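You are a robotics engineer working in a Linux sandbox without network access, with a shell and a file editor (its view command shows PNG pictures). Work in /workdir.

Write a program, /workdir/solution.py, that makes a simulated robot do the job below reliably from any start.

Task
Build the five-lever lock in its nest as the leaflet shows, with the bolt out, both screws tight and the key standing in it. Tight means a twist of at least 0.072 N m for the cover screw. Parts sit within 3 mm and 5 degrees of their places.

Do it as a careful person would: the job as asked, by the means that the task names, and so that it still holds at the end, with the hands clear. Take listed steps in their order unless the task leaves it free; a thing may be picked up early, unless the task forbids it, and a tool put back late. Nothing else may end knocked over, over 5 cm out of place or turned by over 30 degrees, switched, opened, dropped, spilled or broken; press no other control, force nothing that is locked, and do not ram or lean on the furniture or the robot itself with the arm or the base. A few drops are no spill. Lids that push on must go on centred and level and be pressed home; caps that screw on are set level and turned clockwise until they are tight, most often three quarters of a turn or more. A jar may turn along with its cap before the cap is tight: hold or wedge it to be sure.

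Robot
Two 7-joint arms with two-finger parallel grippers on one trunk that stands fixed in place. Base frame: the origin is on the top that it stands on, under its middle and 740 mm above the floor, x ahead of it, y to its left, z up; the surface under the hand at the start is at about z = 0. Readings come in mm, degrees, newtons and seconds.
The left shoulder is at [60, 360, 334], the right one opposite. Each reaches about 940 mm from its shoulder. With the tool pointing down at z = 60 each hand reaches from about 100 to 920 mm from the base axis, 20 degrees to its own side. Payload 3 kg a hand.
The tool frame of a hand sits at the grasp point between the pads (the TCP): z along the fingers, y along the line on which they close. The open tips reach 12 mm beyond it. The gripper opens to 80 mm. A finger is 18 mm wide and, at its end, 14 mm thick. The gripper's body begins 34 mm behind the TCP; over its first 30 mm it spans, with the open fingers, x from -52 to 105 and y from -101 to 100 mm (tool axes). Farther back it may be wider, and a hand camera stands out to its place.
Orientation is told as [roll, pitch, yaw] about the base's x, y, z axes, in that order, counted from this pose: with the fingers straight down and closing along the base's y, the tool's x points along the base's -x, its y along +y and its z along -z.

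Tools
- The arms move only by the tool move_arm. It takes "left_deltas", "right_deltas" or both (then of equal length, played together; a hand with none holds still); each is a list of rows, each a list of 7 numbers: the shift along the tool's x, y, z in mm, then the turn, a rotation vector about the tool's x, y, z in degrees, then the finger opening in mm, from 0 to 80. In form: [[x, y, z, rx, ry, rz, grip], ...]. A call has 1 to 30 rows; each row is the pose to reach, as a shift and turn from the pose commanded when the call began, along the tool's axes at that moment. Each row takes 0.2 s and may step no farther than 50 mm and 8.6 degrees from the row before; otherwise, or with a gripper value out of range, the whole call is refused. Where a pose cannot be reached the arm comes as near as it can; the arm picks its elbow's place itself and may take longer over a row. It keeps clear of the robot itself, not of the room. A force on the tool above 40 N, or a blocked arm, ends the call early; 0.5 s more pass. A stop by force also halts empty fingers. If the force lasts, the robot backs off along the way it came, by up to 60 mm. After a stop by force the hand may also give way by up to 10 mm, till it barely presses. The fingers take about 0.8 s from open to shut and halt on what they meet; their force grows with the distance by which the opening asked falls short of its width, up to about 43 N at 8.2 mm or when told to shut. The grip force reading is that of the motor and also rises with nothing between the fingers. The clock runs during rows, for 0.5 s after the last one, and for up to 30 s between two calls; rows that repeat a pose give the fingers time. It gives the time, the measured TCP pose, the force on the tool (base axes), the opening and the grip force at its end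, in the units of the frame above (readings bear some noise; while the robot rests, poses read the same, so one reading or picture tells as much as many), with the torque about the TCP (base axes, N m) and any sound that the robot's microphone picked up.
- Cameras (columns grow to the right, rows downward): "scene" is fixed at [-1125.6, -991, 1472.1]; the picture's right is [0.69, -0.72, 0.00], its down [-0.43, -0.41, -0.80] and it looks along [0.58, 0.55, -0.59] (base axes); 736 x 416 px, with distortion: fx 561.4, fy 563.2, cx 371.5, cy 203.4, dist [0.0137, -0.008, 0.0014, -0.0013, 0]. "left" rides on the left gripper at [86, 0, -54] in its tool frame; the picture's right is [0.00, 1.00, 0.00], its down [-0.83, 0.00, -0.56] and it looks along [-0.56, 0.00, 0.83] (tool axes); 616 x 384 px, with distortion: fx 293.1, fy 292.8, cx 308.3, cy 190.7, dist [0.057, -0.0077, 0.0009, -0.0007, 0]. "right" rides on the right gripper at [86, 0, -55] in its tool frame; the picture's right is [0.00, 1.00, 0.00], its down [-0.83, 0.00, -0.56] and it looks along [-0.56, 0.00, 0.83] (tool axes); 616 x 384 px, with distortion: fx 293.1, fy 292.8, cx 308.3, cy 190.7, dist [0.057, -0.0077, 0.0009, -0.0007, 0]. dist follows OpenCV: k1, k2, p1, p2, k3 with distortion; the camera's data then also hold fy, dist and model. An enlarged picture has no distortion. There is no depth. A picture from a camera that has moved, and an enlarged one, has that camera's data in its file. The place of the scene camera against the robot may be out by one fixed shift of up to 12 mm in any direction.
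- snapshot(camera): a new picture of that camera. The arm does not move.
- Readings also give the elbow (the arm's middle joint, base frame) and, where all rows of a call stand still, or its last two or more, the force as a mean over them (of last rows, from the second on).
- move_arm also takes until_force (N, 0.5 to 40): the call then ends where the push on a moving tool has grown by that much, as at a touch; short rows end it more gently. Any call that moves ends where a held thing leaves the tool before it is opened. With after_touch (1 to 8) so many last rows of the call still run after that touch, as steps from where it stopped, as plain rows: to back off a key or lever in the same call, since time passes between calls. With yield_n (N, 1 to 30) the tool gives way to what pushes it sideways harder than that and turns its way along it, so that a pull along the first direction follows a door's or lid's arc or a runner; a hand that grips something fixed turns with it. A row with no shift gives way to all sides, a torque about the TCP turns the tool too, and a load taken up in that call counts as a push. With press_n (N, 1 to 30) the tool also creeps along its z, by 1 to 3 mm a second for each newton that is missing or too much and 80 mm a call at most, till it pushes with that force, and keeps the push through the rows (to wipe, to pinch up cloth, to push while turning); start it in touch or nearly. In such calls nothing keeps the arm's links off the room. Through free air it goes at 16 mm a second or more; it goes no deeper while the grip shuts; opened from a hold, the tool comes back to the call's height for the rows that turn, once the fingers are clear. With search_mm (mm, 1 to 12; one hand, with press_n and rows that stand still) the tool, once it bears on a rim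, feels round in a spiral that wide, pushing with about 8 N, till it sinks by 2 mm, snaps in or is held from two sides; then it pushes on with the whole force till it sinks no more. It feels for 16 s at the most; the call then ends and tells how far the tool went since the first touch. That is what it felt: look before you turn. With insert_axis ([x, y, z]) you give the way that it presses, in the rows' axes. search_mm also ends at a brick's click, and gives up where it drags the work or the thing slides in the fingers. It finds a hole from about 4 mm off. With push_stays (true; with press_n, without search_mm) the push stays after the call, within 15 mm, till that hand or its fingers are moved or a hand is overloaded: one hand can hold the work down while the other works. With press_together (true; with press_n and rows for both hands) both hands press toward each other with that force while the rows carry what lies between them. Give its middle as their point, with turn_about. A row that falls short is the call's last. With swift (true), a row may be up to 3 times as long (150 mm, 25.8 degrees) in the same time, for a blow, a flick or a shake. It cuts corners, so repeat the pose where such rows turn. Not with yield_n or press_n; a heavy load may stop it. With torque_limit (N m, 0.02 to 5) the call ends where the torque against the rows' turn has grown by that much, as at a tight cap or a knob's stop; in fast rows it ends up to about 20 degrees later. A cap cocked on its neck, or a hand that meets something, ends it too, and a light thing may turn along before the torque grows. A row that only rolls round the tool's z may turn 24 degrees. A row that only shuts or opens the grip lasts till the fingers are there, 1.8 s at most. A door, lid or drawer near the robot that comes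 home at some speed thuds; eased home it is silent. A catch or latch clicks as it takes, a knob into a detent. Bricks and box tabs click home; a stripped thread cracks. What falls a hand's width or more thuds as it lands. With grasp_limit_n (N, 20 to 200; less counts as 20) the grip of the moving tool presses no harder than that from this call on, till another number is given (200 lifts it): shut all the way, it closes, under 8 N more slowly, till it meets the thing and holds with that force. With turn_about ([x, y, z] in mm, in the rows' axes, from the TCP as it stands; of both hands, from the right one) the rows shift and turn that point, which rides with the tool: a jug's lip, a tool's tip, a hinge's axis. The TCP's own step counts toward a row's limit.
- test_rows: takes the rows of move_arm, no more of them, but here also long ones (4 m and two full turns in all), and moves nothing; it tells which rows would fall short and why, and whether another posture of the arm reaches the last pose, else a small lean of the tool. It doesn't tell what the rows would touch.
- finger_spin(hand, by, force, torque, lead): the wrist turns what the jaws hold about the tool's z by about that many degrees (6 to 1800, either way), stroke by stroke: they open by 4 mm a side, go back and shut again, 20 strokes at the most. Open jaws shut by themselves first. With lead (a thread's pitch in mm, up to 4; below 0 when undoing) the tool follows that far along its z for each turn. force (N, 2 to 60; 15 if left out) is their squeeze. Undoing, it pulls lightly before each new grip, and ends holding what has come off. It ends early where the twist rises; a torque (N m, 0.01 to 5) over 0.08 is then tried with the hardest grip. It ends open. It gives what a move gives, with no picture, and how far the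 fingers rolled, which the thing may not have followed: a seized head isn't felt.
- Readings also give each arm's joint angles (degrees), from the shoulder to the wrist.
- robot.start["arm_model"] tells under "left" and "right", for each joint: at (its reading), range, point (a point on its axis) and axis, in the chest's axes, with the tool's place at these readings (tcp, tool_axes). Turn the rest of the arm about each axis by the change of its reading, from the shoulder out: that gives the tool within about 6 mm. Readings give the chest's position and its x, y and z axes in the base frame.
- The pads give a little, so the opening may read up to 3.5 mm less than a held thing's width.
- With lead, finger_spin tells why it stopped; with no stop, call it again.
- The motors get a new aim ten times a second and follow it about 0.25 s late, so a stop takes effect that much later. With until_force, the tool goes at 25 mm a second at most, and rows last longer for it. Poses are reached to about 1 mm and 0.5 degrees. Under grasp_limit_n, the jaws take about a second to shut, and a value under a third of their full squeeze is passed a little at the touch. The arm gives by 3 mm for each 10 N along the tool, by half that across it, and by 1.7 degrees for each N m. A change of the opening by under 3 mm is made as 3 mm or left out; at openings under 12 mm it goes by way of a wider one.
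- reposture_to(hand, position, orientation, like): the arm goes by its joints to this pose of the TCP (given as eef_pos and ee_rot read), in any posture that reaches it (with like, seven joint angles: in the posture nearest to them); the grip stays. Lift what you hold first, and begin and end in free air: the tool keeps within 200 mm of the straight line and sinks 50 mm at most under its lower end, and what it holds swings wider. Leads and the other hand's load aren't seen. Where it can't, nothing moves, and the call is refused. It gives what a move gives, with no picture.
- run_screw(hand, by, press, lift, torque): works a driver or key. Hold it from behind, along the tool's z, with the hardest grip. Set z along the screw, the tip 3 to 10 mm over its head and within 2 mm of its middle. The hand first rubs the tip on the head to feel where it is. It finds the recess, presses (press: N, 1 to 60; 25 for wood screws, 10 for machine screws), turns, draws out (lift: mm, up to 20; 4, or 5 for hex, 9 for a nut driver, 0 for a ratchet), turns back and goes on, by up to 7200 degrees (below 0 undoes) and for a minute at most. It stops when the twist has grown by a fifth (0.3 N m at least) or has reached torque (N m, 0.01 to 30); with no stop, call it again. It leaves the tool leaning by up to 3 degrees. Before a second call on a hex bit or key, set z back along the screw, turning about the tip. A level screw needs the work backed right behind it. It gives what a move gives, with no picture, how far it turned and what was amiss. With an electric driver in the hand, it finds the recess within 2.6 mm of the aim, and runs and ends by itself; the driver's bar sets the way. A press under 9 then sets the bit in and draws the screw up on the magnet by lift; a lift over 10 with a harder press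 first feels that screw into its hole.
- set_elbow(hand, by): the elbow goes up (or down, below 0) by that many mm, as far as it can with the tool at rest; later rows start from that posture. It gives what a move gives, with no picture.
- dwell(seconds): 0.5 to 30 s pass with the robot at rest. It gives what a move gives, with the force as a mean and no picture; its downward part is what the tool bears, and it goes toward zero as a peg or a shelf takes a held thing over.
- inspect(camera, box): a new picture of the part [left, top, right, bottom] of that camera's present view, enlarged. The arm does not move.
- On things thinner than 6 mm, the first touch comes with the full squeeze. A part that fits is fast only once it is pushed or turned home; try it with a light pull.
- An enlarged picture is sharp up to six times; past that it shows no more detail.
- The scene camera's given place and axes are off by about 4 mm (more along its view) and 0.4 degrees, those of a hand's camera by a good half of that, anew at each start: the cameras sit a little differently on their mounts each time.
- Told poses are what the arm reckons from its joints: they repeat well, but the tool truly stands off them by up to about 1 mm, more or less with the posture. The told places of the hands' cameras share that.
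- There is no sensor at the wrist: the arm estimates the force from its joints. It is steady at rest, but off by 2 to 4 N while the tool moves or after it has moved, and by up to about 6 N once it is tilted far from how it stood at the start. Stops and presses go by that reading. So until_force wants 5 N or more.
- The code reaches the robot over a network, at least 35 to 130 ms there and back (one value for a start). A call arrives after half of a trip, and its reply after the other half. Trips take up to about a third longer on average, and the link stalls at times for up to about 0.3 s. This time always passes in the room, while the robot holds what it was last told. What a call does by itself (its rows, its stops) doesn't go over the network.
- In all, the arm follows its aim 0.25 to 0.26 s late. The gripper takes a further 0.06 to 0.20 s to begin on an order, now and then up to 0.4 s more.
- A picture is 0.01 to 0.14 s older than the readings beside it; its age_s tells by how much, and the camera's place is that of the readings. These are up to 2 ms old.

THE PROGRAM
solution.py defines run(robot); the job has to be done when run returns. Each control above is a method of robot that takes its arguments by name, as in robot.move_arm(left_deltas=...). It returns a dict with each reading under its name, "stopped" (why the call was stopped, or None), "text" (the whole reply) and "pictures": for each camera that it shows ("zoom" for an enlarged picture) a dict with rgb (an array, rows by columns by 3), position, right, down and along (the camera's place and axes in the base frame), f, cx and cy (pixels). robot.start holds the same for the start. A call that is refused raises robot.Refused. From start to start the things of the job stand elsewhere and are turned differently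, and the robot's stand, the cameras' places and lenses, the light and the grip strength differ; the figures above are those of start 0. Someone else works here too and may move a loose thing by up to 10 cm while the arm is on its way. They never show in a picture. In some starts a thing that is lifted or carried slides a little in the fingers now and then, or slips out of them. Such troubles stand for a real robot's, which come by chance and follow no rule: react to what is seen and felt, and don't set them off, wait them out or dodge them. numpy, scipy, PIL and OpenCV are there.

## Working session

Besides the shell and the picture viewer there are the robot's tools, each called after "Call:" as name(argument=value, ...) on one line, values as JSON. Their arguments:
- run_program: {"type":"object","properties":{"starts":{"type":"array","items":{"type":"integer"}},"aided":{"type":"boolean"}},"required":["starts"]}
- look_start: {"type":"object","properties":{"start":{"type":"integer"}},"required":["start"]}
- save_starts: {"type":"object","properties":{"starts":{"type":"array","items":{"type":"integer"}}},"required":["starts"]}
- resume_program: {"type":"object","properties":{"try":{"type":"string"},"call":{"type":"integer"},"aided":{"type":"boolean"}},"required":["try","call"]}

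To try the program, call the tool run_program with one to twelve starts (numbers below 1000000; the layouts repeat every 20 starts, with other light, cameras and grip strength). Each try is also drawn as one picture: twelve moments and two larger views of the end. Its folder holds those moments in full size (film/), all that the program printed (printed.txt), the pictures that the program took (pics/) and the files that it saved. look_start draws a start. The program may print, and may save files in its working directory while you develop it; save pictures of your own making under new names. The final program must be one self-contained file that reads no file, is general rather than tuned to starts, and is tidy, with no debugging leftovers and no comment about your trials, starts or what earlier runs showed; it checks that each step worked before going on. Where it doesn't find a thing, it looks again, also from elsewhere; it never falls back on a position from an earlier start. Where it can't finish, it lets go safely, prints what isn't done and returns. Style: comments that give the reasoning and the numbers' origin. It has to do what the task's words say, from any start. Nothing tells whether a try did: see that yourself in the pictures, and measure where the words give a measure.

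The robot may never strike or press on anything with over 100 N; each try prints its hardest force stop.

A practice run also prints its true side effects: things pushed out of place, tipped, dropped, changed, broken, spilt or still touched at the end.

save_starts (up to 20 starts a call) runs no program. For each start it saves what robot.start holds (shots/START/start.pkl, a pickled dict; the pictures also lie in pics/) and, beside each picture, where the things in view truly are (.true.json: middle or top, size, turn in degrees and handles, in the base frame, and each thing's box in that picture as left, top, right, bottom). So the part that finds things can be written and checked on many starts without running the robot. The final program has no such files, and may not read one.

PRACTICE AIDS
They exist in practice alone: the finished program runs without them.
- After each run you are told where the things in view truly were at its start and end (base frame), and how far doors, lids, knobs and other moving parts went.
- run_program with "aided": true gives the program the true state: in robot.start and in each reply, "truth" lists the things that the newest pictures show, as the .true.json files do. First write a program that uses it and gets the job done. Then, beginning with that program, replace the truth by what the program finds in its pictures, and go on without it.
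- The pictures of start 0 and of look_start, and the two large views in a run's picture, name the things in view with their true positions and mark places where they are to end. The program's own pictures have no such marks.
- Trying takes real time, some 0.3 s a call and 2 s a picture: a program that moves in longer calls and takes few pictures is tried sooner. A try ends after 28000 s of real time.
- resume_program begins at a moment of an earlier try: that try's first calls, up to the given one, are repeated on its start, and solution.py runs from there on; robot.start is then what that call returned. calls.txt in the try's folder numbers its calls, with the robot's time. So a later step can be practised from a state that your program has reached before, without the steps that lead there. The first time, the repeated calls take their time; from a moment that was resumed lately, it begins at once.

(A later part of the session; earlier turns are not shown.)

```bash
        note(self.bolt, sights, crossed, ahead)
        note(self.curtain, sights, crossed)
        for screw in self.screws:
            for T in self.screw_guesses(sights, screw)[:3]:
                hand = self.left if T[1, 3] > -55 else self.right
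                fit = self.closer(hand, screw, [T], 9, sweep=180)
                if fit and fit.quality > 0.35:
                    screw.pose, screw.sure = screw.tidied(fit.pose), True
                    break
        for view in (left, right): keep_all(view, 'panorama', self.room.screens())  #DEV

    def look_round(self, part, place, reaches):
        """Search for a part that may lie anyhow, and on anything, within so many mm of this place."""
        hand = self.vantage(place, 2.3 * max(reaches))
        if hand is None:
            return False
        tall = [(thing.shape, thing.pose) for thing in self.tall if thing.pose is not None]
        for reach in reaches:
            sights = [(hand.look([place], reach + part.shape.ball[1] / 2), np.repeat(place[:2], 2) + (-reach, reach, -reach, reach))]
            keep_all(sights[0][0], 'round ' + part.name, [])  #DEV
            rests = [raised(rest, z) for rest in part.rests for z in (3, 26)]
            guesses = [fit.pose for fit in self.sweep(part, sights, tall, rests, 8)[:3]]
            if part in self.screws:
                guesses = self.screw_guesses(sights, part)[:2] + guesses
            for T in guesses:
                if any(other.shape is part.shape and other is not part and other.pose is not None
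                       and np.linalg.norm((other.middle() - apply(T, part.shape.ball[0]))[:2]) < 8 for other in self.parts):
                    continue
                fit = self.closer(hand, part, self.variants(hand, part, T), 8, ANYHOW, 180 if part in self.screws else 6)
                if fit and fit.quality > SEEN:
                    back = hand.aim
                    hand.go(back @ shift(y=70))
                    if self.stereo(hand, part, fit):
                        return True
                    hand.go(back)
        return False

    def variants(self, hand, part, T):
        """Poses that look much like T from where the hand is: at other heights, and tilted."""
        middle = apply(T, part.shape.ball[0])
        ray = middle - (hand.pose @ hand.mount)[:3, 3]
        lowest = apply(T, part.shape.points)[:, 2].min()
        tilts = [(0, 0)] + [(a * x, a * y) for a in (12, 25) for x, y in ((1, 0), (-1, 0), (0, 1), (0, -1)) if part not in self.screws]
        return [frame(middle + ray * (z - lowest) / ray[2]) @ turn(*tilt) @ frame(-middle) @ T
                for z in (0, 11, 22, 33) for tilt in tilts]

    def locate(self, part):
        """Find a part again: near where it was (it may have been moved by 100 mm), else anywhere."""
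        start = self.case.middle() if part.pose is None else part.middle()
        if part.pose is not None and self.look_round(part, np.r_[start[:2], 10], (45, 125)):
            return
        places = [np.array([x, self.case.pose[1, 3] + y, 10.0]) for x in (170, 400) for y in (-400, -150, 100, 350)]
        for place in sorted(places, key=lambda place: np.linalg.norm(place - start)):
            if self.look_round(part, place, (140,)):
                return
        part.pose = None
        raise Trouble('the %s was not found' % part.name)


E
cat > src/70_job.py <<'E'
# ----------------------------------------------------------------------------------------------
# The job
# ----------------------------------------------------------------------------------------------

Plan = collections.namedtuple('Plan', 'hand hold sign pitch goal')


class Job(Workplace):
    # -- planning a grasp

    def opening_for(self, plan, part, G):
        """The widest opening that leaves the fingers room at G, and that room."""
        options = []
        for more in (14, 9, 5):
            opening = max(plan.hold.width + more, 14)
            # Raised a little, since the tips may just touch what the part lies on.
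            room = self.room.clearance(plan.hand.body(raised(G, 1.5), opening), part)
            options.append((min(room, 2) + more / 14, opening, room))
        return max(options)[1:]

    def hover(self, part, G):
        """The pose over G at which the fingertips are 20 mm above the part."""
        return raised(G, apply(part.pose, part.shape.points)[:, 2].max() - apply(G, PAD)[:, 2].min() + 20)

    def first_look(self, hand, hover, opening):
        """A pose beside the hover, for a second line of sight."""
        ahead, aside = np.cross(hover[:3, 1], Z), hover[:3, 1]
        poses = [shift(*(step + (0, 0, 15))) @ hover for step in (45 * ahead, 40 * aside, -40 * aside, -35 * ahead, 30 * Z)]
        return min(poses, key=lambda T: hand.strain(T) + max(0, 12 - self.room.clearance(hand.body(T, opening))))

    def entry(self, part, goal):
        """How far above the goal a carried part arrives: 6 mm over all that stands round it."""
        top = RIM if self.in_lock(goal) else 0
        return max(top + 6 - apply(goal, part.shape.points)[:, 2].min(), part.entry + 3 if self.in_lock(goal) else 0)

    def in_lock(self, goal):
        return np.linalg.norm((goal - self.case.pose)[:2, 3]) < 60

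    def plans(self, part, goals):
        """All ways to bring the part to one of the goals in a single grasp, the best first."""
        queue, count = [], itertools.count()
        for (rank, hold), sign, (order, pitch) in itertools.product(enumerate(part.holds), (1, -1), enumerate(part.pitches)):
            if abs((part.pose[:3, :3] @ hold.axis)[2]) > 0.55:
                continue
            G = grasp(part, hold, sign, pitch)
            for goal, hand in itertools.product(goals, self.hands):
                P = goal @ inv(part.pose) @ G
                if P[2, 2] > -0.5:
                    continue
                cost = 1.5 * rank + 0.3 * order + hand.strain(G) + hand.strain(P) + self.failures[part, hand, rank, sign]
                cost += abs(hand.polar(G)[3] - hand.polar(P)[3]) / 200 + apart(hand.aim, G)[0] / 1000
                if cost < math.inf:
                    heapq.heappush(queue, (cost, next(count), False, Plan(hand, hold, sign, pitch, goal), G, P))
        while queue:  # clearance takes time to work out, so it is added only to the plans that come up
            cost, _, complete, plan, G, P = heapq.heappop(queue)
            if complete:
                log('  plan', part.name, plan.hand.side, 'hold', plan.hold.point, 'pitch', plan.pitch, 'yaw', round(heading(G @ DOWN)), '->', round(heading(P @ DOWN)), 'cost %.1f' % cost, 'room %.1f %.1f' % (self.opening_for(plan, part, G)[1], self.room_at_goal(plan, part, P)))  #DEV
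                yield plan, G, P
                continue
            rooms = self.opening_for(plan, part, G)[1], self.room_at_goal(plan, part, P)
            if min(rooms) > 0.3:
                cost += sum(max(0, 3 - room) for room in rooms)
                heapq.heappush(queue, (cost, next(count), True, plan, G, P))

    def room_at_goal(self, plan, part, P):
        return self.room.clearance(plan.hand.body(raised(P, 0.5), plan.hold.width + 5, loaded=False), part)

    def plan(self, part, goals):
        """The best plan that the controller agrees with."""
        for plan, G, P in itertools.islice(self.plans(part, goals), 24):
            hand, opening = plan.hand, self.opening_for(plan, part, G)[0]
            hover, arrival = self.hover(part, G), raised(P, self.entry(part, plan.goal))
            carry = hand.arc_way(hover, arrival, 0, 80)
            if self.reaches(hand, [self.first_look(hand, hover, opening), hover, G, *carry, P], opening):
                return plan
        return None

    def free_goals(self, part):
        """The part lying in any direction on the nearest clear patch of the bench."""
        ring = np.array([(x, y, 30) for r in (0.5, 1) for x, y in arc(0, 0, r * (part.shape.ball[1] + 25), n=16)])
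        places = [np.array([x, y, 0.0]) for x in range(160, 461, 30) for y in range(-330, 331, 30)]
        place = max(places, key=lambda place: min(self.room.clearance(padded(place + ring * (1, 1, k), 0), part) - 30 * k for k in (0.1, 1))
                    + self.patch_room(part, place + ring) - np.linalg.norm(place - part.middle()) / 30)
        return [frame(place) @ turn(rz=a) @ shift(*-apply(part.rests[0], part.shape.ball[0])[:2]) @ part.rests[0] for a in range(0, 360, 30)]

    def patch_room(self, part, points):
        return min(30, *(shape.distance(apply(inv(T), points * (1, 1, 0.03))).min() for shape, T in self.room.screens(part)))

    # -- moving a part

    def pick(self, part, plan):
        hand, hold = plan.hand, plan.hold

        def aim():
            G = grasp(part, hold, plan.sign, plan.pitch)
            opening, room = self.opening_for(plan, part, G)
            if room < 0 or hand.strain(G) == math.inf:
                raise Trouble('the %s needs another grasp' % part.name)
            return G, opening

        G, opening = aim()
        self.travel(hand, self.first_look(hand, self.hover(part, G), opening), opening)
        part.sure = False
        fit = self.closer(hand, part, [part.pose], 14, (3, 3, 1.5, 1.5, 1.5, 5), 180 if part in self.screws else 10)
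        if fit is None or fit.quality < SEEN:
            raise Trouble('the %s is not where it was' % part.name)
        turned = apart(part.pose, part.tidied(fit.pose))[1] > 20
        part.pose = part.tidied(fit.pose)
        if turned:
            part.sure = True
            raise Trouble('the %s lies another way round' % part.name)
        hand.go(self.hover(part, aim()[0]))
        if not self.stereo(hand, part, fit):
            raise Trouble('the %s is not where it was' % part.name)
        G, opening = aim()
        hover = self.hover(part, G)
        hand.move(hover, openings=opening)
        hand.settle(raised(G, min(12, hover[2, 3] - G[2, 3] - 18)), 0.5)
        part.sure = False
        short = hand.lower(G[2, 3], 3)
        if short > 2:
            raise Trouble('the fingers met something above the %s' % part.name)
        if hand.reply['stopped']:
            hand.rise(0.5)
        # Shutting centres the part and squares it to the pads.
        held = inv(hand.pose) @ part.pose
        point, axis = apply(held, hold.point), held[:3, :3] @ hold.axis * plan.sign
        square = frame(point * (1, 0, 1), Rotation.align_vectors([Y], [axis])[0].as_matrix()) @ frame(-point)
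        hand.grip(0, grasp_limit_n=part.squeeze)
        show(hand, '  grip short %.1f off %s' % (short, (inv(G) @ hand.pose)[:3, 3]))  #DEV
        if not -3.5 < hand.gap - hold.width < 1.5 or hand.gap < 1:
            raise Trouble('the fingers did not shut on the %s' % part.name)
        hand.part, hand.held, hand.grip_width = part, square @ held, hand.gap
        hand.rise(hover[2, 3] - G[2, 3] - 5, 10)

    def measure(self, hand, hold):
        """See how the part sits in the fingers now."""
        part, shape = hand.part, hand.part.shape
        view = hand.look(apply(hand.pose @ hand.held, shape.points), 6)
        guess, screens = view.tool @ hand.held, self.room.screens(part)
        point = apply(guess, hold.point)
        sight = (point - view.eye[:3, 3]) / np.linalg.norm(point - view.eye[:3, 3])
        about = frame(point, np.c_[np.cross(view.tool[:3, 1], sight), view.tool[:3, 1], sight])
        # One picture tells distance poorly, so that is kept from before the grasp unless the part has slid.
        fit = refine([view], shape, guess, (1, 0.5, 0.1, 1.5, 3, 1.5), screens=screens, about=about)
        guesses = [about @ shift(z=dz) @ turn(ry=a) @ inv(about) @ guess for dz in (0, -4, 4) for a in (0, -4, 4, -8, 8, -14, 14, -22, 22)]
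        peaks = scan(view, shape, guesses, 8, max(part.cell / 3, 1 / view.scale(point)), 4, plane=about)
        slid = best(refine([view], shape, T, (2, 0.5, 3, 2, 5, 2), screens=screens, about=about) for _, T in peaks)
        if slid.quality > fit.quality + 0.06:
            fit = slid
        keep(view, part.name + ' held', fit, screens, 'change %s slid q %.2f %s' % (to_six(inv(about) @ fit.pose @ inv(guess) @ about), slid.quality, to_six(inv(about) @ slid.pose @ inv(guess) @ about)))  #DEV
        if fit.quality < 0.4:
            raise Trouble('the %s is not seen in the fingers' % part.name)
        hand.held = inv(view.tool) @ fit.pose

    def refit_case(self, hand):
        """The arm's error differs between postures by up to 1 mm, so the case is measured in the one at hand."""
        view = hand.look(apply(self.case.pose, CASE.points), 4)
        screens = self.room.screens(self.case, self.nest, hand.part)
        if hand.part:
            screens.append((hand.part.shape, view.tool @ hand.held))
        guesses = [T for _, T in scan(view, CASE, [self.case.pose], 5, 0.7, 2)] + [self.case.pose]
        fit = best(refine([view], CASE, T, (1, 1, 0.6, 0.2, 0.2, 0.5), (1.2, 0.8, 0.5, 0.35, 0.3), screens) for T in guesses)
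        keep(view, 'case', fit, screens, 'change %s' % to_six(inv(self.case.pose) @ fit.pose))  #DEV
        change = fit.pose @ inv(self.case.pose) if fit.quality > 0.4 else np.eye(4)
        for thing in (self.case, self.nest, *self.done):
            thing.pose = change @ thing.pose
        return change, view

    def put(self, part, plan):
        hand, goal = plan.hand, plan.goal
        self.travel(hand, raised(goal @ inv(hand.held), self.entry(part, goal)))
        in_lock = self.in_lock(goal)
        for attempt in range(3):
            self.measure(hand, plan.hold)
            if in_lock:
                goal = self.refit_case(hand)[0] @ goal
            goal = part.nearest_goal(goal, hand.pose @ hand.held)
            P = goal @ inv(hand.held)
            arrival = raised(P, self.entry(part, goal))
            if self.room_at_goal(plan, part, P) < -1.5:
                raise Trouble('the %s has slid too far in the fingers' % part.name)
            hand.go(arrival, 10)
            hand.settle(raised(P, part.entry if in_lock else 4), 0.35)
            depth = part.let_go if part.let_go and in_lock else -1
            short = hand.lower(P[2, 3] + depth) + min(depth, 0)
            log('  put', part.name, 'short %.1f' % short, 'rel', to_six(inv(goal) @ hand.pose @ hand.held), hand.reply['stopped'])  #DEV
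            for _ in range(3):
                if short > 1.3 and in_lock:
                    hand.feel_in()
                    before, short = short, hand.pose[2, 3] - P[2, 3] - max(depth, 0)
                    log('  felt short %.1f' % short, 'rel', to_six(inv(goal) @ hand.pose @ hand.held))  #DEV
                    if short > before - 1:
                        break
            if short <= 1.3 or attempt == 2 or not in_lock:
                break
            hand.go(raised(hand.aim, arrival[2, 3] - hand.aim[2, 3]), 5)
        self.release(hand, apply(hand.pose @ hand.held, part.shape.points)[:, 2].max() - apply(hand.pose, PAD)[:, 2].min() + 25)

    def release(self, hand, rise):
        part, hand.part = hand.part, None
        part.pose, part.sure = hand.pose @ hand.held, False
        hand.grip(max(hand.gap + 6, 14))
        hand.rise(rise, 10)

    def confirm(self, hand, part):
        """Look whether the part that was just let go lies in its place."""
        view = self.refit_case(hand)[1] if part.shape.ball[1] > 30 else None
        if view is None:
            self.refit_case(hand)
            view = hand.look(apply(part.pose, part.shape.points), 8)
        screens, goal = self.room.screens(part), part.resting(self.case.pose)
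        fit = best(refine([view], part.shape, T, (1, 1, 1, 1.5, 1.5, 2), screens=screens) for T in (goal, raised(goal, 2.5), part.pose))
        keep(view, part.name + ' placed', fit, screens, 'off %s' % to_six(inv(goal) @ fit.pose))  #DEV
        if fit.quality < SEEN or not part.matches(view, fit.pose):
            return False
        part.pose = fit.pose
        return part.is_home(self.case.pose)

    def shift_aside(self, part):
        plan = self.plan(part, self.free_goals(part))
        if plan is None:
            raise Trouble('no hand can grasp the %s' % part.name)
        self.carry(part, plan)
        part.sure = True

    def carry(self, part, plan):
        rank = next(i for i, hold in enumerate(part.holds) if hold is plan.hold)
        self.failures[part, plan.hand, rank, plan.sign] += 0.7  # so that a repeated try varies the grasp
        self.pick(part, plan)
        self.put(part, plan)

    def recover(self):
        """Get the hands empty and clear after a mishap."""
        for hand in self.hands:
            try:
                if hand.part:
                    part = hand.part
                    self.travel(hand, raised(part.pose @ inv(hand.held), 35))
                    hand.lower((part.pose @ inv(hand.held))[2, 3] - 3, 4)
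            except Trouble as trouble:
                print(trouble)
            if hand.part:
                self.release(hand, 40)
            elif hand.pose[2, 3] < 110:
                if hand.opening < hand.gap + 2:
                    hand.grip(max(hand.gap + 6, 14))
                hand.move(raised(hand.aim, 45), 10)

    def build_in(self, part):
        for attempt in range(8):
            try:
                if not part.sure:
                    self.locate(part)
                    if part.is_home(self.case.pose):
                        return
                burden = self.lying_on(part)
                if burden:
                    self.locate(burden)
                    self.shift_aside(burden)
                plan = self.plan(part, part.goals(self.case.pose))
                if plan is None:
                    self.shift_aside(part)
                    continue
                self.carry(part, plan)
                if self.confirm(plan.hand, part):
                    return
                print('the %s does not look seated' % part.name)
            except Trouble as trouble:
                print(trouble)
                self.recover()
                if part.pose is None:
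                    break
        raise Trouble('the %s could not be put in' % part.name)

    def lying_on(self, part):
        """A screw that lies on this part, if there is one."""
        for screw in self.screws:
            if screw is not part and screw.pose is not None and screw not in self.done:
                below = apply(inv(part.pose), [np.r_[screw.middle()[:2], part.pose[2, 3] + 1]])
                if part.shape.distance(below)[0] < 1:
                    return screw
        return None

    # -- the screws

    def head_view(self, hand, screw):
        """Fit the head of a standing screw; return its height above the cover and the picture."""
        hole = self.case.pose @ screw.hole
        view = hand.look([apply(hole, (0, 0, 4))], 12)
        screens = self.room.screens(*self.screws)
        fit = best(refine([view], HEAD, raised(hole, z), (0.3, 0.3, 1.5, 1, 1, 0.1), (0.8, 0.5, 0.35, 0.3), screens) for z in np.arange(0, 7.1, 1.0))
        keep(view, 'head', fit, screens, 'off %s' % to_six(inv(hole) @ fit.pose))  #DEV
        if fit.quality < SEEN:
            screw.sure = False
            raise Trouble('%s is not seen in its hole' % screw.name)
        screw.pose = fit.pose
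        return (inv(hole) @ fit.pose)[2, 3], view

    def tighten(self, screw):
        """Turn a standing screw home with the fingers."""
        hole = self.case.pose @ screw.hole
        options = []
        for hand, yaw, swing in itertools.product(self.hands, range(-180, 180, 15), (120, 72)):
            poses = [tool_pose(apply(hole, (0, 0, 13.4)), yaw=yaw - a) for a in np.linspace(0, swing, 6)]
            twists = [hand.polar(T)[3] for T in poses]
            if np.ptp(twists) < 180:
                cost = max(map(hand.strain, poses)) + (120 - swing) / 20 + abs(np.mean(twists) + 45) / 200 + apart(hand.aim, poses[0])[0] / 500
                options.append((cost, hand, poses, swing))
        for cost, hand, poses, swing in sorted(options, key=lambda option: option[0]):
            if (cost < math.inf and all(self.room.clearance(hand.body(raised(T, 6), 18), screw) > 5 for T in poses)
                    and self.reaches(hand, [raised(poses[0], 35), *poses], 18)):
                break
        else:
            raise Trouble('no hand can turn %s' % screw.name)
        yaw = heading(poses[0] @ DOWN)
        log('  tighten', hand.side, 'yaw', yaw, 'swing', swing, 'cost', cost)  #DEV
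        above = raised(poses[0], 35)
        self.travel(hand, above, 18)
        hand.settle(above, 0.6)
        self.refit_case(hand)
        height, view = self.head_view(hand, screw)
        stalls = 0
        while stalls < 3:
            # M5 has a pitch of 0.8 mm.
            turning = np.clip(height / 0.8 * 360 + 120, 0, 960)
            self.strokes(hand, screw, yaw, swing, math.ceil(turning / swing), 20)
            if height * 450 < 900:
                self.strokes(hand, screw, yaw, swing, 1, 200)
            hand.settle(above, 0.6)
            before, (height, view) = height, self.head_view(hand, screw)
            if height < 1.2:
                self.strokes(hand, screw, yaw, 45, 1, 200)
                hand.settle(above, 0.6)
                first = self.recess(view, screw)
                height, view = self.head_view(hand, screw)
                likeness = cv2.matchTemplate(self.recess(view, screw), first[12:-12, 12:-12], cv2.TM_CCOEFF_NORMED).max()
                log('  likeness %.2f' % likeness)  #DEV
                keep_image('recess', np.hstack([first, self.recess(view, screw)]))  #DEV
                if likeness > 0.9:
                    return
            stalls += height > before - 0.5
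        raise Trouble('%s does not go in' % screw.name)

    def strokes(self, hand, screw, yaw, swing, count, squeeze):
        """Shut on the head, turn clockwise, open and turn back, so many times."""
        hole = self.case.pose @ screw.hole
        start = tool_pose(np.r_[apply(screw.pose, (0, 0, 1.5))[:2], hole[2, 3] + 13.4], yaw=yaw)
        hand.settle(raised(start, 6), 0.3)
        hand.settle(start, 0.3)
        n = math.ceil(swing / 24)
        for _ in range(count):
            start = hand.aim
            turned = [start @ turn(rz=swing * i / n) @ shift(z=0.4 * i / n) for i in range(1, n + 1)]
            done = hand.play([start, *turned, turned[-1]], 0, grasp_limit_n=squeeze)
            gap = hand.gap
            show(hand, '  stroke')  #DEV
            hand.play([hand.aim, *turned[-2::-1], start], 18)
            if not done or not 5.5 < gap < 10.5:
                hand.rise(35)
                raise Trouble('the fingers lost the head of %s' % screw.name)

    @staticmethod
    def recess(view, screw):
        """The top of the head as seen from straight above, 10 px a mm."""
        x, y = np.mgrid[-4.2:4.21:0.1, -4.2:4.21:0.1]
        return view.colours(view.project(apply(screw.pose, (0, 0, 4.2)) + np.dstack([x, y, 0 * x]))).mean(2)

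    # -- all of it

    def run(self):
        self.done, self.failures = [], collections.Counter()
        self.survey()
        for part in self.parts:
            log('=====', part.name, 't', self.left.robot_time())  #DEV
            checkpoint(self, part.name)  #DEV
            self.build_in(part)
            if part in self.screws:
                self.tighten(part)
            self.done.append(part)
            print('the %s is in' % part.name)


def run(robot):
    job = Job(robot)
    try:
        job.run()
    except Trouble as trouble:
        print(trouble)
        job.recover()
        print('not done:', ', '.join(part.name for part in job.parts if part not in job.done))
    for hand in job.hands:
        job.park(hand)
E
python3 - <<'E'
r=open('/workdir/src/40_room.py').read()
r=r.replace('''    def tidied(self, T):
        """Of the poses''','''    def nearest_goal(self, goal, T):
        """Of the goals that are as good as this one, the one nearest to the pose T."""
        return goal

    def resting(self, case):
        """Where it comes to lie once it is let go in its place."""
        return case @ self.place

    def tidied(self, T):
        """Of the poses''')
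r=r.replace('''    def tidied(self, T):
        return T @ turn(rz=math''','''    def nearest_goal(self, goal, T):
        return goal @ turn(rz=heading(inv(goal) @ T))

    def resting(self, case):
        return raised(case @ self.hole, 5)  # on the first turn of the thread

    def tidied(self, T):
        return T @ turn(rz=math''')
r=r.replace("    squeeze = 20\n","    squeeze = 20\n    let_go = 0.1\n")
open('/workdir/src/40_room.py','w').write(r)
v=open('/workdir/src/30_vision.py').read()
old=v[v.index('    def agreement('):v.index('def best(')]
new='''    def agreement(self, shape, T, screens=()):
        """The share of the expected edges that are there, with the right direction."""
        k = self.visible(shape, T, screens)
        if len(k) < 5:
            return 0.0
        pixels, tangent = self.tangents(shape, T, k)
        found, normal, weight = self.edges(shape, T, k, 0.35)
        across, along = (np.linalg.norm(self.colours((found + step)[None]) - self.colours((found - step)[None]), axis=2)[0]
                         for step in (normal, tangent))
        # A pose that is mostly out of sight must not pass on a few edges.
        expected = max(len(k), 0.4 * len(shape.showing(apply(inv(T), self.eye[:3, 3]))))
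        return (weight * (across > 1.5 * along)).sum() / expected


class Fit:
    """A pose found in pictures; its quality is the share of the expected edges that were there."""

    def __init__(self, pose, views, shape, screens=()):
        self.pose, self.views = pose, views
        self.quality = np.mean([view.agreement(shape, pose, screens) for view in views])
        self.shape = shape  #DEV


'''
v=v.replace(old,new)
open('/workdir/src/30_vision.py','w').write(v)
h=open('/workdir/src/50_hand.py').read()
h=h.replace('''    # -- where it can go
''','''    def robot_time(self): return _clock[0]  #DEV

    # -- where it can go
''').replace('''        self.reply = reply
''','''        self.reply = reply
        _clock[0] = reply['time_s']  #DEV
''')
open('/workdir/src/50_hand.py','w').write(h)
E
cat > dev/devkit.py <<'E'

# ---- development helpers (never part of the final program)
import pickle, os, time
np.set_printoptions(precision=2, suppress=True, linewidth=200)
_n, _clock = [0], [0]
_print = print
def log(*a):
    with open('log.txt', 'a') as f: _print('%6.1f' % _clock[0], *a, file=f)
def print(*a):
    log('>>', *a)
    if not str(a[0]).endswith(' is in'): _print(*a)
def overlay(view, items, S=1):
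    im = cv2.resize(view.rgb[..., ::-1], None, fx=S, fy=S, interpolation=cv2.INTER_CUBIC)
    for it in items:
        shape, T = it[:2]; col = it[2] if len(it) > 2 else (0, 255, 0)
        k = view.visible(shape, T, it[3] if len(it) > 3 else ())
        for u, v in view.project(apply(T, shape.points[k])):
            cv2.circle(im, (int(round(((u + .5) * S - .5) * 16)), int(round(((v + .5) * S - .5) * 16))), 9, col, -1, cv2.LINE_AA, 4)
    return im
def _name(name):
    _n[0] += 1
    return '%03d_%s' % (_n[0], name.replace(' ', '_'))
def _shape_names():
    return {id(v): k for k, v in [*globals().items(), *LEVERS.items()] if isinstance(v, Shape)}
def keep_all(view, name, items, screens=()):
    name = _name(name); names = _shape_names()
    cv2.imwrite(name + '.jpg', overlay(view, items), [1, 90])
    pickle.dump(dict(pic=dict(png=cv2.imencode('.png', view.rgb)[1], f=view.focal, cx=view.centre[0], cy=view.centre[1]), eye=view.eye, tool=view.tool, gap=view.gap,
                     poses=[(names.get(id(it[0])), it[1]) for it in items], screens=[(names.get(id(s)), T) for s, T in screens]), open(name + '.pkl', 'wb'))
    return name
def keep(view, name, fit, screens, note=''):
    name = keep_all(view, name, [(fit.shape, fit.pose, (0, 255, 0), screens)] if fit else [], screens)
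    log('  ', name, *(['q %.2f' % fit.quality, to_six(fit.pose)] if fit else ['NONE']), note)
def keep_image(name, im): cv2.imwrite(_name(name) + '.png', np.clip(im, 0, 255).astype(np.uint8))
def extra(r):
    return [l[:160] for l in r['text'].split('\n') if not l.startswith(('left_', 'right_', 'chest', 'time_s', 'left joints', 'right joints'))]
def show(h, tag):
    log(tag, h.side, h.pose[:3, 3].round(1), 'miss', h.pose[:3, 3] - h.aim[:3, 3], 'F', h.reply[h.side + '_wrist_force'], 'gap', h.gap, h.reply[h.side + '_grasp_force'], 'q', np.round(h.joints).astype(int), extra(h.reply))
def checkpoint(job, name):
    log('cpu %.0f' % time.process_time())
E
cat > dev/mk.sh <<'E'
#!/bin/bash
# dev build: sources with their #DEV lines, and the helpers
cd /workdir; cat src/[1-7]*.py dev/devkit.py "$@" > solution.py; python3 -m py_compile solution.py
E
dev/mk.sh; python3 -m pyflakes solution.py 2>&1 | head; time python3 -c "import solution"
```

```text
python3.13: No module named pyflakes
real	0m1.191s
user	0m1.005s
sys	0m0.212s
```

```bash
cd /workdir && wc -l src/*.py dev/*.py dev/mk.sh && cat dev/mk.sh && cat src/10_geom.py src/20_shapes.py
```

```text
    86 src/10_geom.py
   313 src/20_shapes.py
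   247 src/30_vision.py
   207 src/40_room.py
   201 src/50_hand.py
   252 src/60_find.py
   393 src/70_job.py
    62 dev/ba.py
    60 dev/ba2.py
    47 dev/ba3.py
    31 dev/ba_case.py
    78 dev/base.py
    40 dev/devkit.py
    25 dev/e1.py
    35 dev/e10.py
    35 dev/e11.py
    62 dev/e12.py
    14 dev/e13.py
    42 dev/e2.py
    14 dev/e3.py
    24 dev/e4.py
    29 dev/e5.py
     9 dev/e6.py
    38 dev/e7.py
    14 dev/e8.py
    15 dev/e9.py
    32 dev/fitp.py
    51 dev/hand_over.py
     6 dev/heads.py
    42 dev/lib.py
    14 dev/mont.py
    26 dev/rect.py
    22 dev/t1.py
    13 dev/t2.py
     4 dev/t3.py
    19 dev/t4.py
    12 dev/t5.py
    44 dev/t6.py
   126 dev/vis.py
    31 dev/xlib.py
     3 dev/mk.sh
  2818 total
#!/bin/bash
# dev build: sources with their #DEV lines, and the helpers
cd /workdir; cat src/[1-7]*.py dev/devkit.py "$@" > solution.py; python3 -m py_compile solution.py
import collections
import copy
import functools
import heapq
import itertools
import math

import cv2
import numpy as np
from scipy.ndimage import gaussian_filter1d
from scipy.spatial.transform import Rotation


# ----------------------------------------------------------------------------------------------
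# Poses: 4 x 4 matrices in mm; angles in degrees
# ----------------------------------------------------------------------------------------------

def frame(place=(0, 0, 0), axes=None):
    T = np.eye(4)
    T[:3, 3] = place
    if axes is not None:
        T[:3, :3] = axes
    return T


def shift(x=0.0, y=0.0, z=0.0):
    return frame((x, y, z))


def turn(rx=0.0, ry=0.0, rz=0.0):
    return frame(axes=Rotation.from_rotvec([rx, ry, rz], degrees=True).as_matrix())


def inv(T):
    return frame(-T[:3, :3].T @ T[:3, 3], T[:3, :3].T)


def apply(T, points):
    return np.asarray(points, float) @ T[:3, :3].T + T[:3, 3]


def to_six(T):
    return np.r_[T[:3, 3], Rotation.from_matrix(T[:3, :3]).as_rotvec(degrees=True)]


def from_six(v):
    return shift(*v[:3]) @ turn(*v[3:])


def apart(A, B):
    """Distance (mm) and angle (degrees) between two poses."""
    v = to_six(inv(A) @ B)
    return np.linalg.norm(v[:3]), np.linalg.norm(v[3:])


def between(A, B, share):
    return A @ from_six(share * to_six(inv(A) @ B))


def raised(T, dz):
    return shift(z=dz) @ T


def heading(T):
    return math.degrees(math.atan2(T[1, 0], T[0, 0]))


def lean(T):
    """Angle between a frame's z and the vertical."""
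    return math.degrees(math.acos(np.clip(T[2, 2], -1, 1)))


def steps(A, B, pace, swing=8.0):
    """Poses on the straight way from A to B, at most pace mm and swing degrees apart."""
    distance, angle = apart(A, B)
    n = max(1, math.ceil(distance / pace), math.ceil(angle / swing))
    return [between(A, B, (i + 1) / n) for i in range(n)]


DOWN = turn(ry=180)  # the tool with its fingers straight down, closing along y


def tool_pose(place, roll=0.0, pitch=0.0, yaw=0.0):
    return frame(place) @ turn(rz=yaw) @ turn(ry=pitch) @ turn(rx=roll) @ DOWN


# ----------------------------------------------------------------------------------------------
# Edge models.  All sizes were measured in enlarged hand-camera pictures, to about 0.1 mm.
# ----------------------------------------------------------------------------------------------

def arc(cx, cy, r, start=0, end=360, n=24):
    a = np.radians(np.linspace(start, end, n + 1))
    if end - start == 360:
        a = a[:-1]
    return list(zip(cx + r * np.cos(a), cy + r * np.sin(a)))


def box(x0, x1, y0, y1, r=0.0, n=1):
    if not r:
        return [(x1, y1), (x0, y1), (x0, y0), (x1, y0)]
    return (arc(x1 - r, y1 - r, r, 0, 90, n) + arc(x0 + r, y1 - r, r, 90, 180, n)
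            + arc(x0 + r, y0 + r, r, 180, 270, n) + arc(x1 - r, y0 + r, r, 270, 360, n))


def keyhole(cx, cy, r, half, length):
    """A circle with a slot toward -y; the outline starts and ends at the slot's far end."""
    a = math.degrees(math.asin(half / r))
    return [(cx + half, cy - length)] + arc(cx, cy, r, a - 90, 270 - a, 14) + [(cx - half, cy - length)]


class Solid:
    """An outline with holes, drawn out from z0 to z1 of its own frame."""

    def __init__(self, outline, holes, z0, z1, pose):
        self.back = inv(pose)
        self.corners = apply(pose, [(x, y, z) for x, y in outline for z in (z0, z1)])
        self.plain = z1 <= 3 and np.ptp(outline, axis=0).prod() > 1600  # a thin, bare plate: small things show on it
        self.lo = np.r_[np.min(outline, 0) - 1, z0]
        self.hi = np.r_[np.max(outline, 0) + 1, z1]
        self.cells = min(10, 1200 / (self.hi - self.lo)[:2].max())  # map cells per mm
        mask = np.zeros(self.cell(self.hi)[::-1] + 2, np.uint8)
        for points, value in [(outline, 1)] + [(hole, 0) for hole in holes]:
            cv2.fillPoly(mask, [self.cell(np.array(points))], value)
        inside, outside = (cv2.distanceTransform(m, cv2.DIST_L2, 3) for m in (mask, 1 - mask))
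        self.depth = (inside - mask - outside) / self.cells  # mm inside the outline

    def cell(self, P):
        return np.round((P[..., :2] - self.lo[:2]) * self.cells).astype(np.int32)

    def distance(self, points):
        """How far each point is from this; below 0 inside."""
        P = apply(self.back, points)
        nearest = np.clip(P, self.lo, self.hi)
        depth = self.depth[tuple(self.cell(nearest).T[::-1])]
        inside = np.minimum(depth, np.minimum(P[:, 2] - self.lo[2], self.hi[2] - P[:, 2]))
        return np.where(inside > 0, -inside, np.sqrt(((P - nearest) ** 2).sum(1) + np.minimum(depth, 0) ** 2))

    def hides(self, points, eye, inset):
        """Whether the sight line from each point to the eye runs deeper than inset through this."""
        P = apply(self.back, points)
        ray = apply(self.back, eye) - P
        length = np.linalg.norm(ray, axis=1)
        ray /= length[:, None]
        ray[np.abs(ray) < 1e-6] = 1e-6
        ta, tb = (self.lo + [0, 0, inset] - P) / ray, (self.hi - [0, 0, inset] - P) / ray
        t0 = np.maximum(np.minimum(ta, tb).max(1), 0.3)
        t1 = np.minimum(np.maximum(ta, tb).min(1), length)
        hidden = t1 > t0
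        if hidden.any():
            t = t0[hidden, None] + (t1 - t0)[hidden, None] * np.linspace(0, 1, 40)
            cell = self.cell(P[hidden, None, :2] + t[..., None] * ray[hidden, None, :2])
            hidden[hidden] = (self.depth[cell[..., 1], cell[..., 0]] > inset).any(1)
        return hidden


class Shape:
    """Points along the edges of a thing, about step mm apart, and the solids that it is made of."""

    def __init__(self, step):
        self.step = step
        self.points, self.along = np.zeros((0, 3)), np.zeros((0, 3))
        self.faces = np.zeros((0, 2, 3))  # set on round surfaces, which show an edge only in outline
        self.solids = []
        self.pose = np.eye(4)  # frame in which the next pieces are given

    def line(self, a, b, faces=((0, 0, 0), (0, 0, 0))):
        a, b = apply(self.pose, [a, b])
        length = np.linalg.norm(b - a)
        if length > 0.05:
            n = max(1, round(length / self.step))
            self.points = np.r_[self.points, a + (np.arange(n)[:, None] + 0.5) / n * (b - a)]
            self.along = np.r_[self.along, [(b - a) / length] * n]
            self.faces = np.r_[self.faces, [np.array(faces) @ self.pose[:3, :3].T] * n]

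    def loop(self, outline, z, closed=True):
        for a, b in zip(outline, outline[1:] + outline[:1] * closed):
            self.line((*a, z), (*b, z))

    def solid(self, outline, z0, z1, holes=()):
        self.solids.append(Solid(outline, holes, z0, z1, self.pose))

    def prism(self, outline, z0, z1, holes=(), foot=True):
        self.solid(outline, z0, z1, holes)
        for points in (outline, *holes):
            self.loop(points, z1)
            if foot:
                self.loop(points, z0)
            side = np.roll(points, -1, 0) - np.array(points)
            normals = np.c_[side[:, 1], -side[:, 0], 0 * side[:, 0]] / np.linalg.norm(side, axis=1)[:, None]
            for p, before, after in zip(points, np.roll(normals, 1, 0), normals):
                smooth = before @ after > 0.6
                self.line((*p, z0), (*p, z1), (before * smooth, after * smooth))

    def lathe(self, profile, rings, n=24):
        """A turned body from (radius, z) pairs; rings lists the pairs that show as circles."""
        for (r0, z0), (r1, z1) in zip(profile, profile[1:]):
            self.solid(arc(0, 0, min(r0, r1)), z0, z1)
            for a in np.arange(n) * 2 * np.pi / n:
                faces = [((z1 - z0) * np.cos(b), (z1 - z0) * np.sin(b), r0 - r1) for b in (a - np.pi / n, a + np.pi / n)]
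                self.line((r0 * np.cos(a), r0 * np.sin(a), z0), (r1 * np.cos(a), r1 * np.sin(a), z1), faces)
        for i in rings:
            self.loop(arc(0, 0, profile[i][0], n=n), profile[i][1])

    def ball(self):
        """Middle and radius of a ball round the whole."""
        points = np.concatenate([self.points] + [solid.corners for solid in self.solids])
        middle = (points.min(0) + points.max(0)) / 2
        return middle, np.linalg.norm(points - middle, axis=1).max()

    def distance(self, points):
        return np.min([solid.distance(points) for solid in self.solids], 0)

    def hides(self, points, eye, inset):
        hidden = np.zeros(len(points), bool)
        for solid in self.solids:
            hidden |= solid.hides(points, eye, inset)
        return hidden

    def showing(self, eye, most=10000):
        """Indices of edge points that an eye at this place sees, thinned out to about so many."""
        sight = eye - self.points
        sight /= np.linalg.norm(sight, axis=1)[:, None]
        in_outline = np.einsum('nij,nj->ni', self.faces, sight).prod(1) <= 0
        end_on = np.abs((self.along * sight).sum(1)) > 0.97
        k = np.flatnonzero(in_outline & ~end_on)
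        k = k[::1 + len(k) // most]
        return k[~self.hides(self.points[k], eye, 0.15)]


# The case's frame: origin on the bench under its middle, x from the bolt's opening toward the
# pivot, y away from the keyhole.
FLOOR, RIM, BOSS_TOP = 11.0, 32.4, 30.0
PIVOT = (34.0, 12.0)
KEYHOLE = (1.0, -19.0)
BOSSES = ((47.0, 31.0), (-47.0, -31.0))


def case_shape():
    s = Shape(1.5)
    outer = box(-58, 58, -42, 42, 3, 3)
    inner = [(-58, 25.6), (-55, 25.6), (-55, 39), (55, 39), (55, -39), (-55, -39), (-55, -1.6), (-58, -1.6)]
    s.solid(outer, 0, FLOOR)
    s.prism(outer[:8] + inner + outer[8:], FLOOR, RIM, foot=False)
    s.loop(inner, FLOOR, closed=False)
    for x, y in BOSSES:
        s.prism(arc(x, y, 5), FLOOR, BOSS_TOP - 0.5, [arc(x, y, 2.35)], foot=False)
    s.prism(arc(*PIVOT, 3.5), FLOOR, 26.5, foot=False)
    s.prism(arc(*PIVOT, 1.65), 26.5, 29.75, foot=False)
    s.prism(keyhole(*KEYHOLE, 10.65, 7.95, 11) + keyhole(*KEYHOLE, 8.05, 5.1, 11)[::-1], FLOOR, 13.9, foot=False)
    return s


def nest_shape():
    """In the case's frame."""
    s = Shape(3.0)
    s.prism(box(-80, 80, -62.2, 62.2), 0, 8, foot=False)
    for sx, sy in itertools.product((-1, 1), repeat=2):
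        corner = ((45, 42.3), (58.3, 42.3), (58.3, 30), (64.3, 30), (64.3, 48.3), (45, 48.3))
        s.solid([(sx * x, sy * y) for x, y in corner], 8, 16)
        s.solid(arc(sx * 73, sy * 55, 4.5), 8, 11)
    return s


def rack_shape():
    s = Shape(3.0)
    s.prism(box(-155, 155, -42, 42), 0, 4, foot=False)
    for y in (-10.2, 19.9):
        s.prism(box(-140, 140, y - 3, y + 3), 4, 12, foot=False)
    return s


def block_shape():
    s = Shape(1.5)
    s.prism(box(-57, 57, -18.5, 18.5), 0, 3.5, foot=False)
    s.prism(box(-42, 42, -18.5, 18.5), 3.5, 27, foot=False)
    for x in (-4, -30):
        s.loop(arc(x, 2, 2.5, n=8), 27)
    return s


def leaflet_shape():
    """An A3 sheet that leans back toward +x on a folded foot."""
    s = Shape(6.0)
    corners = [(-96, -210, 0), (-96, 210, 0), (47, 210, 265), (47, -210, 265)]
    for a, b in zip(corners, corners[1:] + corners[:1]):
        s.line(a, b)
    s.pose = turn(rx=90)
    s.solid([(-96, 0), (47, 265), (96, 0)], -210, 210)
    return s


def carton_shape():
    s = Shape(4.0)
    s.prism(box(-80, 80, -60, 60), 0, 90)
    return s


def post_shape(*stages):
    """A stack of cylinders, each given as (radius, top)."""
    s = Shape(30.0)
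    for radius, top in stages:
        s.prism(arc(0, 0, radius), 0, top, foot=False)
    return s


def bolt_shape():
    s = Shape(1.0)
    s.prism(box(-57, -21.7, -13, 13, 0.8), 0, 18)
    s.prism(box(-21.7, 56.9, -11, 11), 0, 2.9, [arc(49.3, 0, 4.1, -90, 90, 4) + arc(36.4, 0, 4.1, 90, 270, 4)])
    s.prism(box(2.2, 6.2, -2, 2), 2.9, 15.2)  # the stump
    s.loop(box(3.2, 5.2, -1, 1), 17.9)
    return s


def lever_shape(belly, gate):
    """Origin in the pivot hole.  The five differ in the belly's depth and the gate's place."""
    s = Shape(0.9)
    outline = ([(-54, 12), (-54, -12), (-40, -12), (-35.8, -12 - belly), (-27.8, -12 - belly), (-20.3, -12)]
               + arc(0, 0, 8, -72, 72, 6) + [(-20.1, 12)])
    window = [(-48.6, 5.9), (-48.6, -5.9), (-41.3, -5.9), (-41.3, gate - 2.25), (-35.6, gate - 2.25), (-35.6, -5.9),
              (-28.4, -5.9), (-28.4, 5.9), (-35.6, 5.9), (-35.6, gate + 2.25), (-41.3, gate + 2.25), (-41.3, 5.9)]
    s.prism(outline, 0, 2, [window, arc(0, 0, 4.15, n=8)], foot=False)
    s.loop(arc(*DOT, 7), 2)
    for side in (-1, 1):  # the spring
        s.loop([(x + 0.38 * side, y + 0.5 * side) for x, y in ((1.1, 7.6), (-8.2, 16.1), (-22.6, 25.1))], 1.7, False)
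    return s


def curtain_shape():
    s = Shape(0.6)
    s.prism(keyhole(0, 0, 7.5, 4.6, 11.4) + keyhole(0, 0, 3.4, 2.1, 11.4)[::-1], 0, 18.5)
    return s


def cover_shape():
    s = Shape(1.0)
    x, y = KEYHOLE
    s.prism(box(-54.55, 54.55, -38.6, 38.6, 1.5), 0, 2.4, [arc(*b, 3.0, n=8) for b in BOSSES])
    s.prism(arc(x, y, 8.4, 0, 180, 8) + arc(x, y - 8.1, 8.4, 180, 360, 8), 2.4, 14.3, [keyhole(x, y, 3.42, 2.05, 11.7)])
    s.prism(box(-40.2, 4.0, 11.95, 24.1), 2.3, 2.4, foot=False)  # the label
    return s


def screw_shape(shank=True):
    """An M5 x 12 pan head screw; origin under the head, z from the tip toward the head."""
    s = Shape(0.5)
    if shank:
        s.lathe([(1.75, -12), (2.45, -10.8), (2.45, 0)], [0])
    s.lathe([(4.6, 0), (4.6, 3.0), (3.4, 4.2)], [0, 1, 2])
    return s


def key_shape():
    """Origin at the tip, z up the shaft, the bit toward -y as in the keyhole."""
    s = Shape(0.7)
    s.lathe([(3.0, 0), (3.0, 50.5)], [0])
    s.pose = shift(z=63) @ turn(ry=90)
    s.prism(arc(0, 0, 13), -2, 2, [arc(0, 0, 6.5)])
    return s


def driver_shape():
    """Origin at the tip, z toward the handle's end."""
    s = Shape(1.5)
    s.lathe([(0.8, 0), (2.85, 4.2), (3.0, 15.8), (3.05, 100)], [2])
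    s.lathe([(6, 100), (10.6, 103), (12.3, 106), (13.1, 110), (12.1, 121), (12.4, 126.3), (14.2, 136), (15.9, 148),
             (16.2, 189), (15.9, 196), (15.0, 199), (12.8, 202), (7, 205)], [5, 8])
    return s


@functools.lru_cache(maxsize=None)
def jaws_shape(gap):
    """Both fingers in the tool's frame: the pads' sharp edges, and the whole as a screen."""
    s = Shape(0.5)
    for side in (-1, 1):
        s.pose = shift(y=side * gap / 2)
        for a, b in (((8.96, 9.47, -4.7), (8.87, 9.53, 8.4)), ((8.82, 14.47, -4.8), (8.62, 14.45, 8.3)),
                     ((8.95, 8.8, -5.70), (8.75, 1.0, -5.57)), ((-8.75, 0.9, -5.58), (-8.82, 7.9, -5.74)),
                     ((6.91, 1.0, 10.97), (7.02, 8.9, 11.10))):
            s.line(np.multiply(a, (1, side, 1)), np.multiply(b, (1, side, 1)))
        s.pose = s.pose @ frame(axes=[[0, 0, 1], [1, 0, 0], [0, 1, 0]])
        outline = [(-0.4, 12), (15, 12), (15, -5), (40, -36), (22, -36), (8, -6.2), (-0.4, -6.2)]
        s.solid([(side * y, z) for y, z in outline], -9.5, 9.5)
    return s


DOT = (-16.4, 0.0)
CASE, NEST, RACK, BLOCK = case_shape(), nest_shape(), rack_shape(), block_shape()
LEAFLET, CARTON = leaflet_shape(), carton_shape()
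ARM_FOOT, MAST = post_shape((92, 30), (82, 140), (65, 400)), post_shape((46, 40), (22, 300))
HEAD = screw_shape(shank=False)
BOLT, CURTAIN, COVER, SCREW, KEY = bolt_shape(), curtain_shape(), cover_shape(), screw_shape(), key_shape()
DRIVER = driver_shape()
# In the leaflet's order, steps 3 to 7, lowest first.
LEVERS = {'red': lever_shape(1.15, -2.9), 'green': lever_shape(4.7, 3.05), 'white': lever_shape(2.35, -1.45),
          'blue': lever_shape(0.0, 1.55), 'black': lever_shape(3.55, 0.05)}
```

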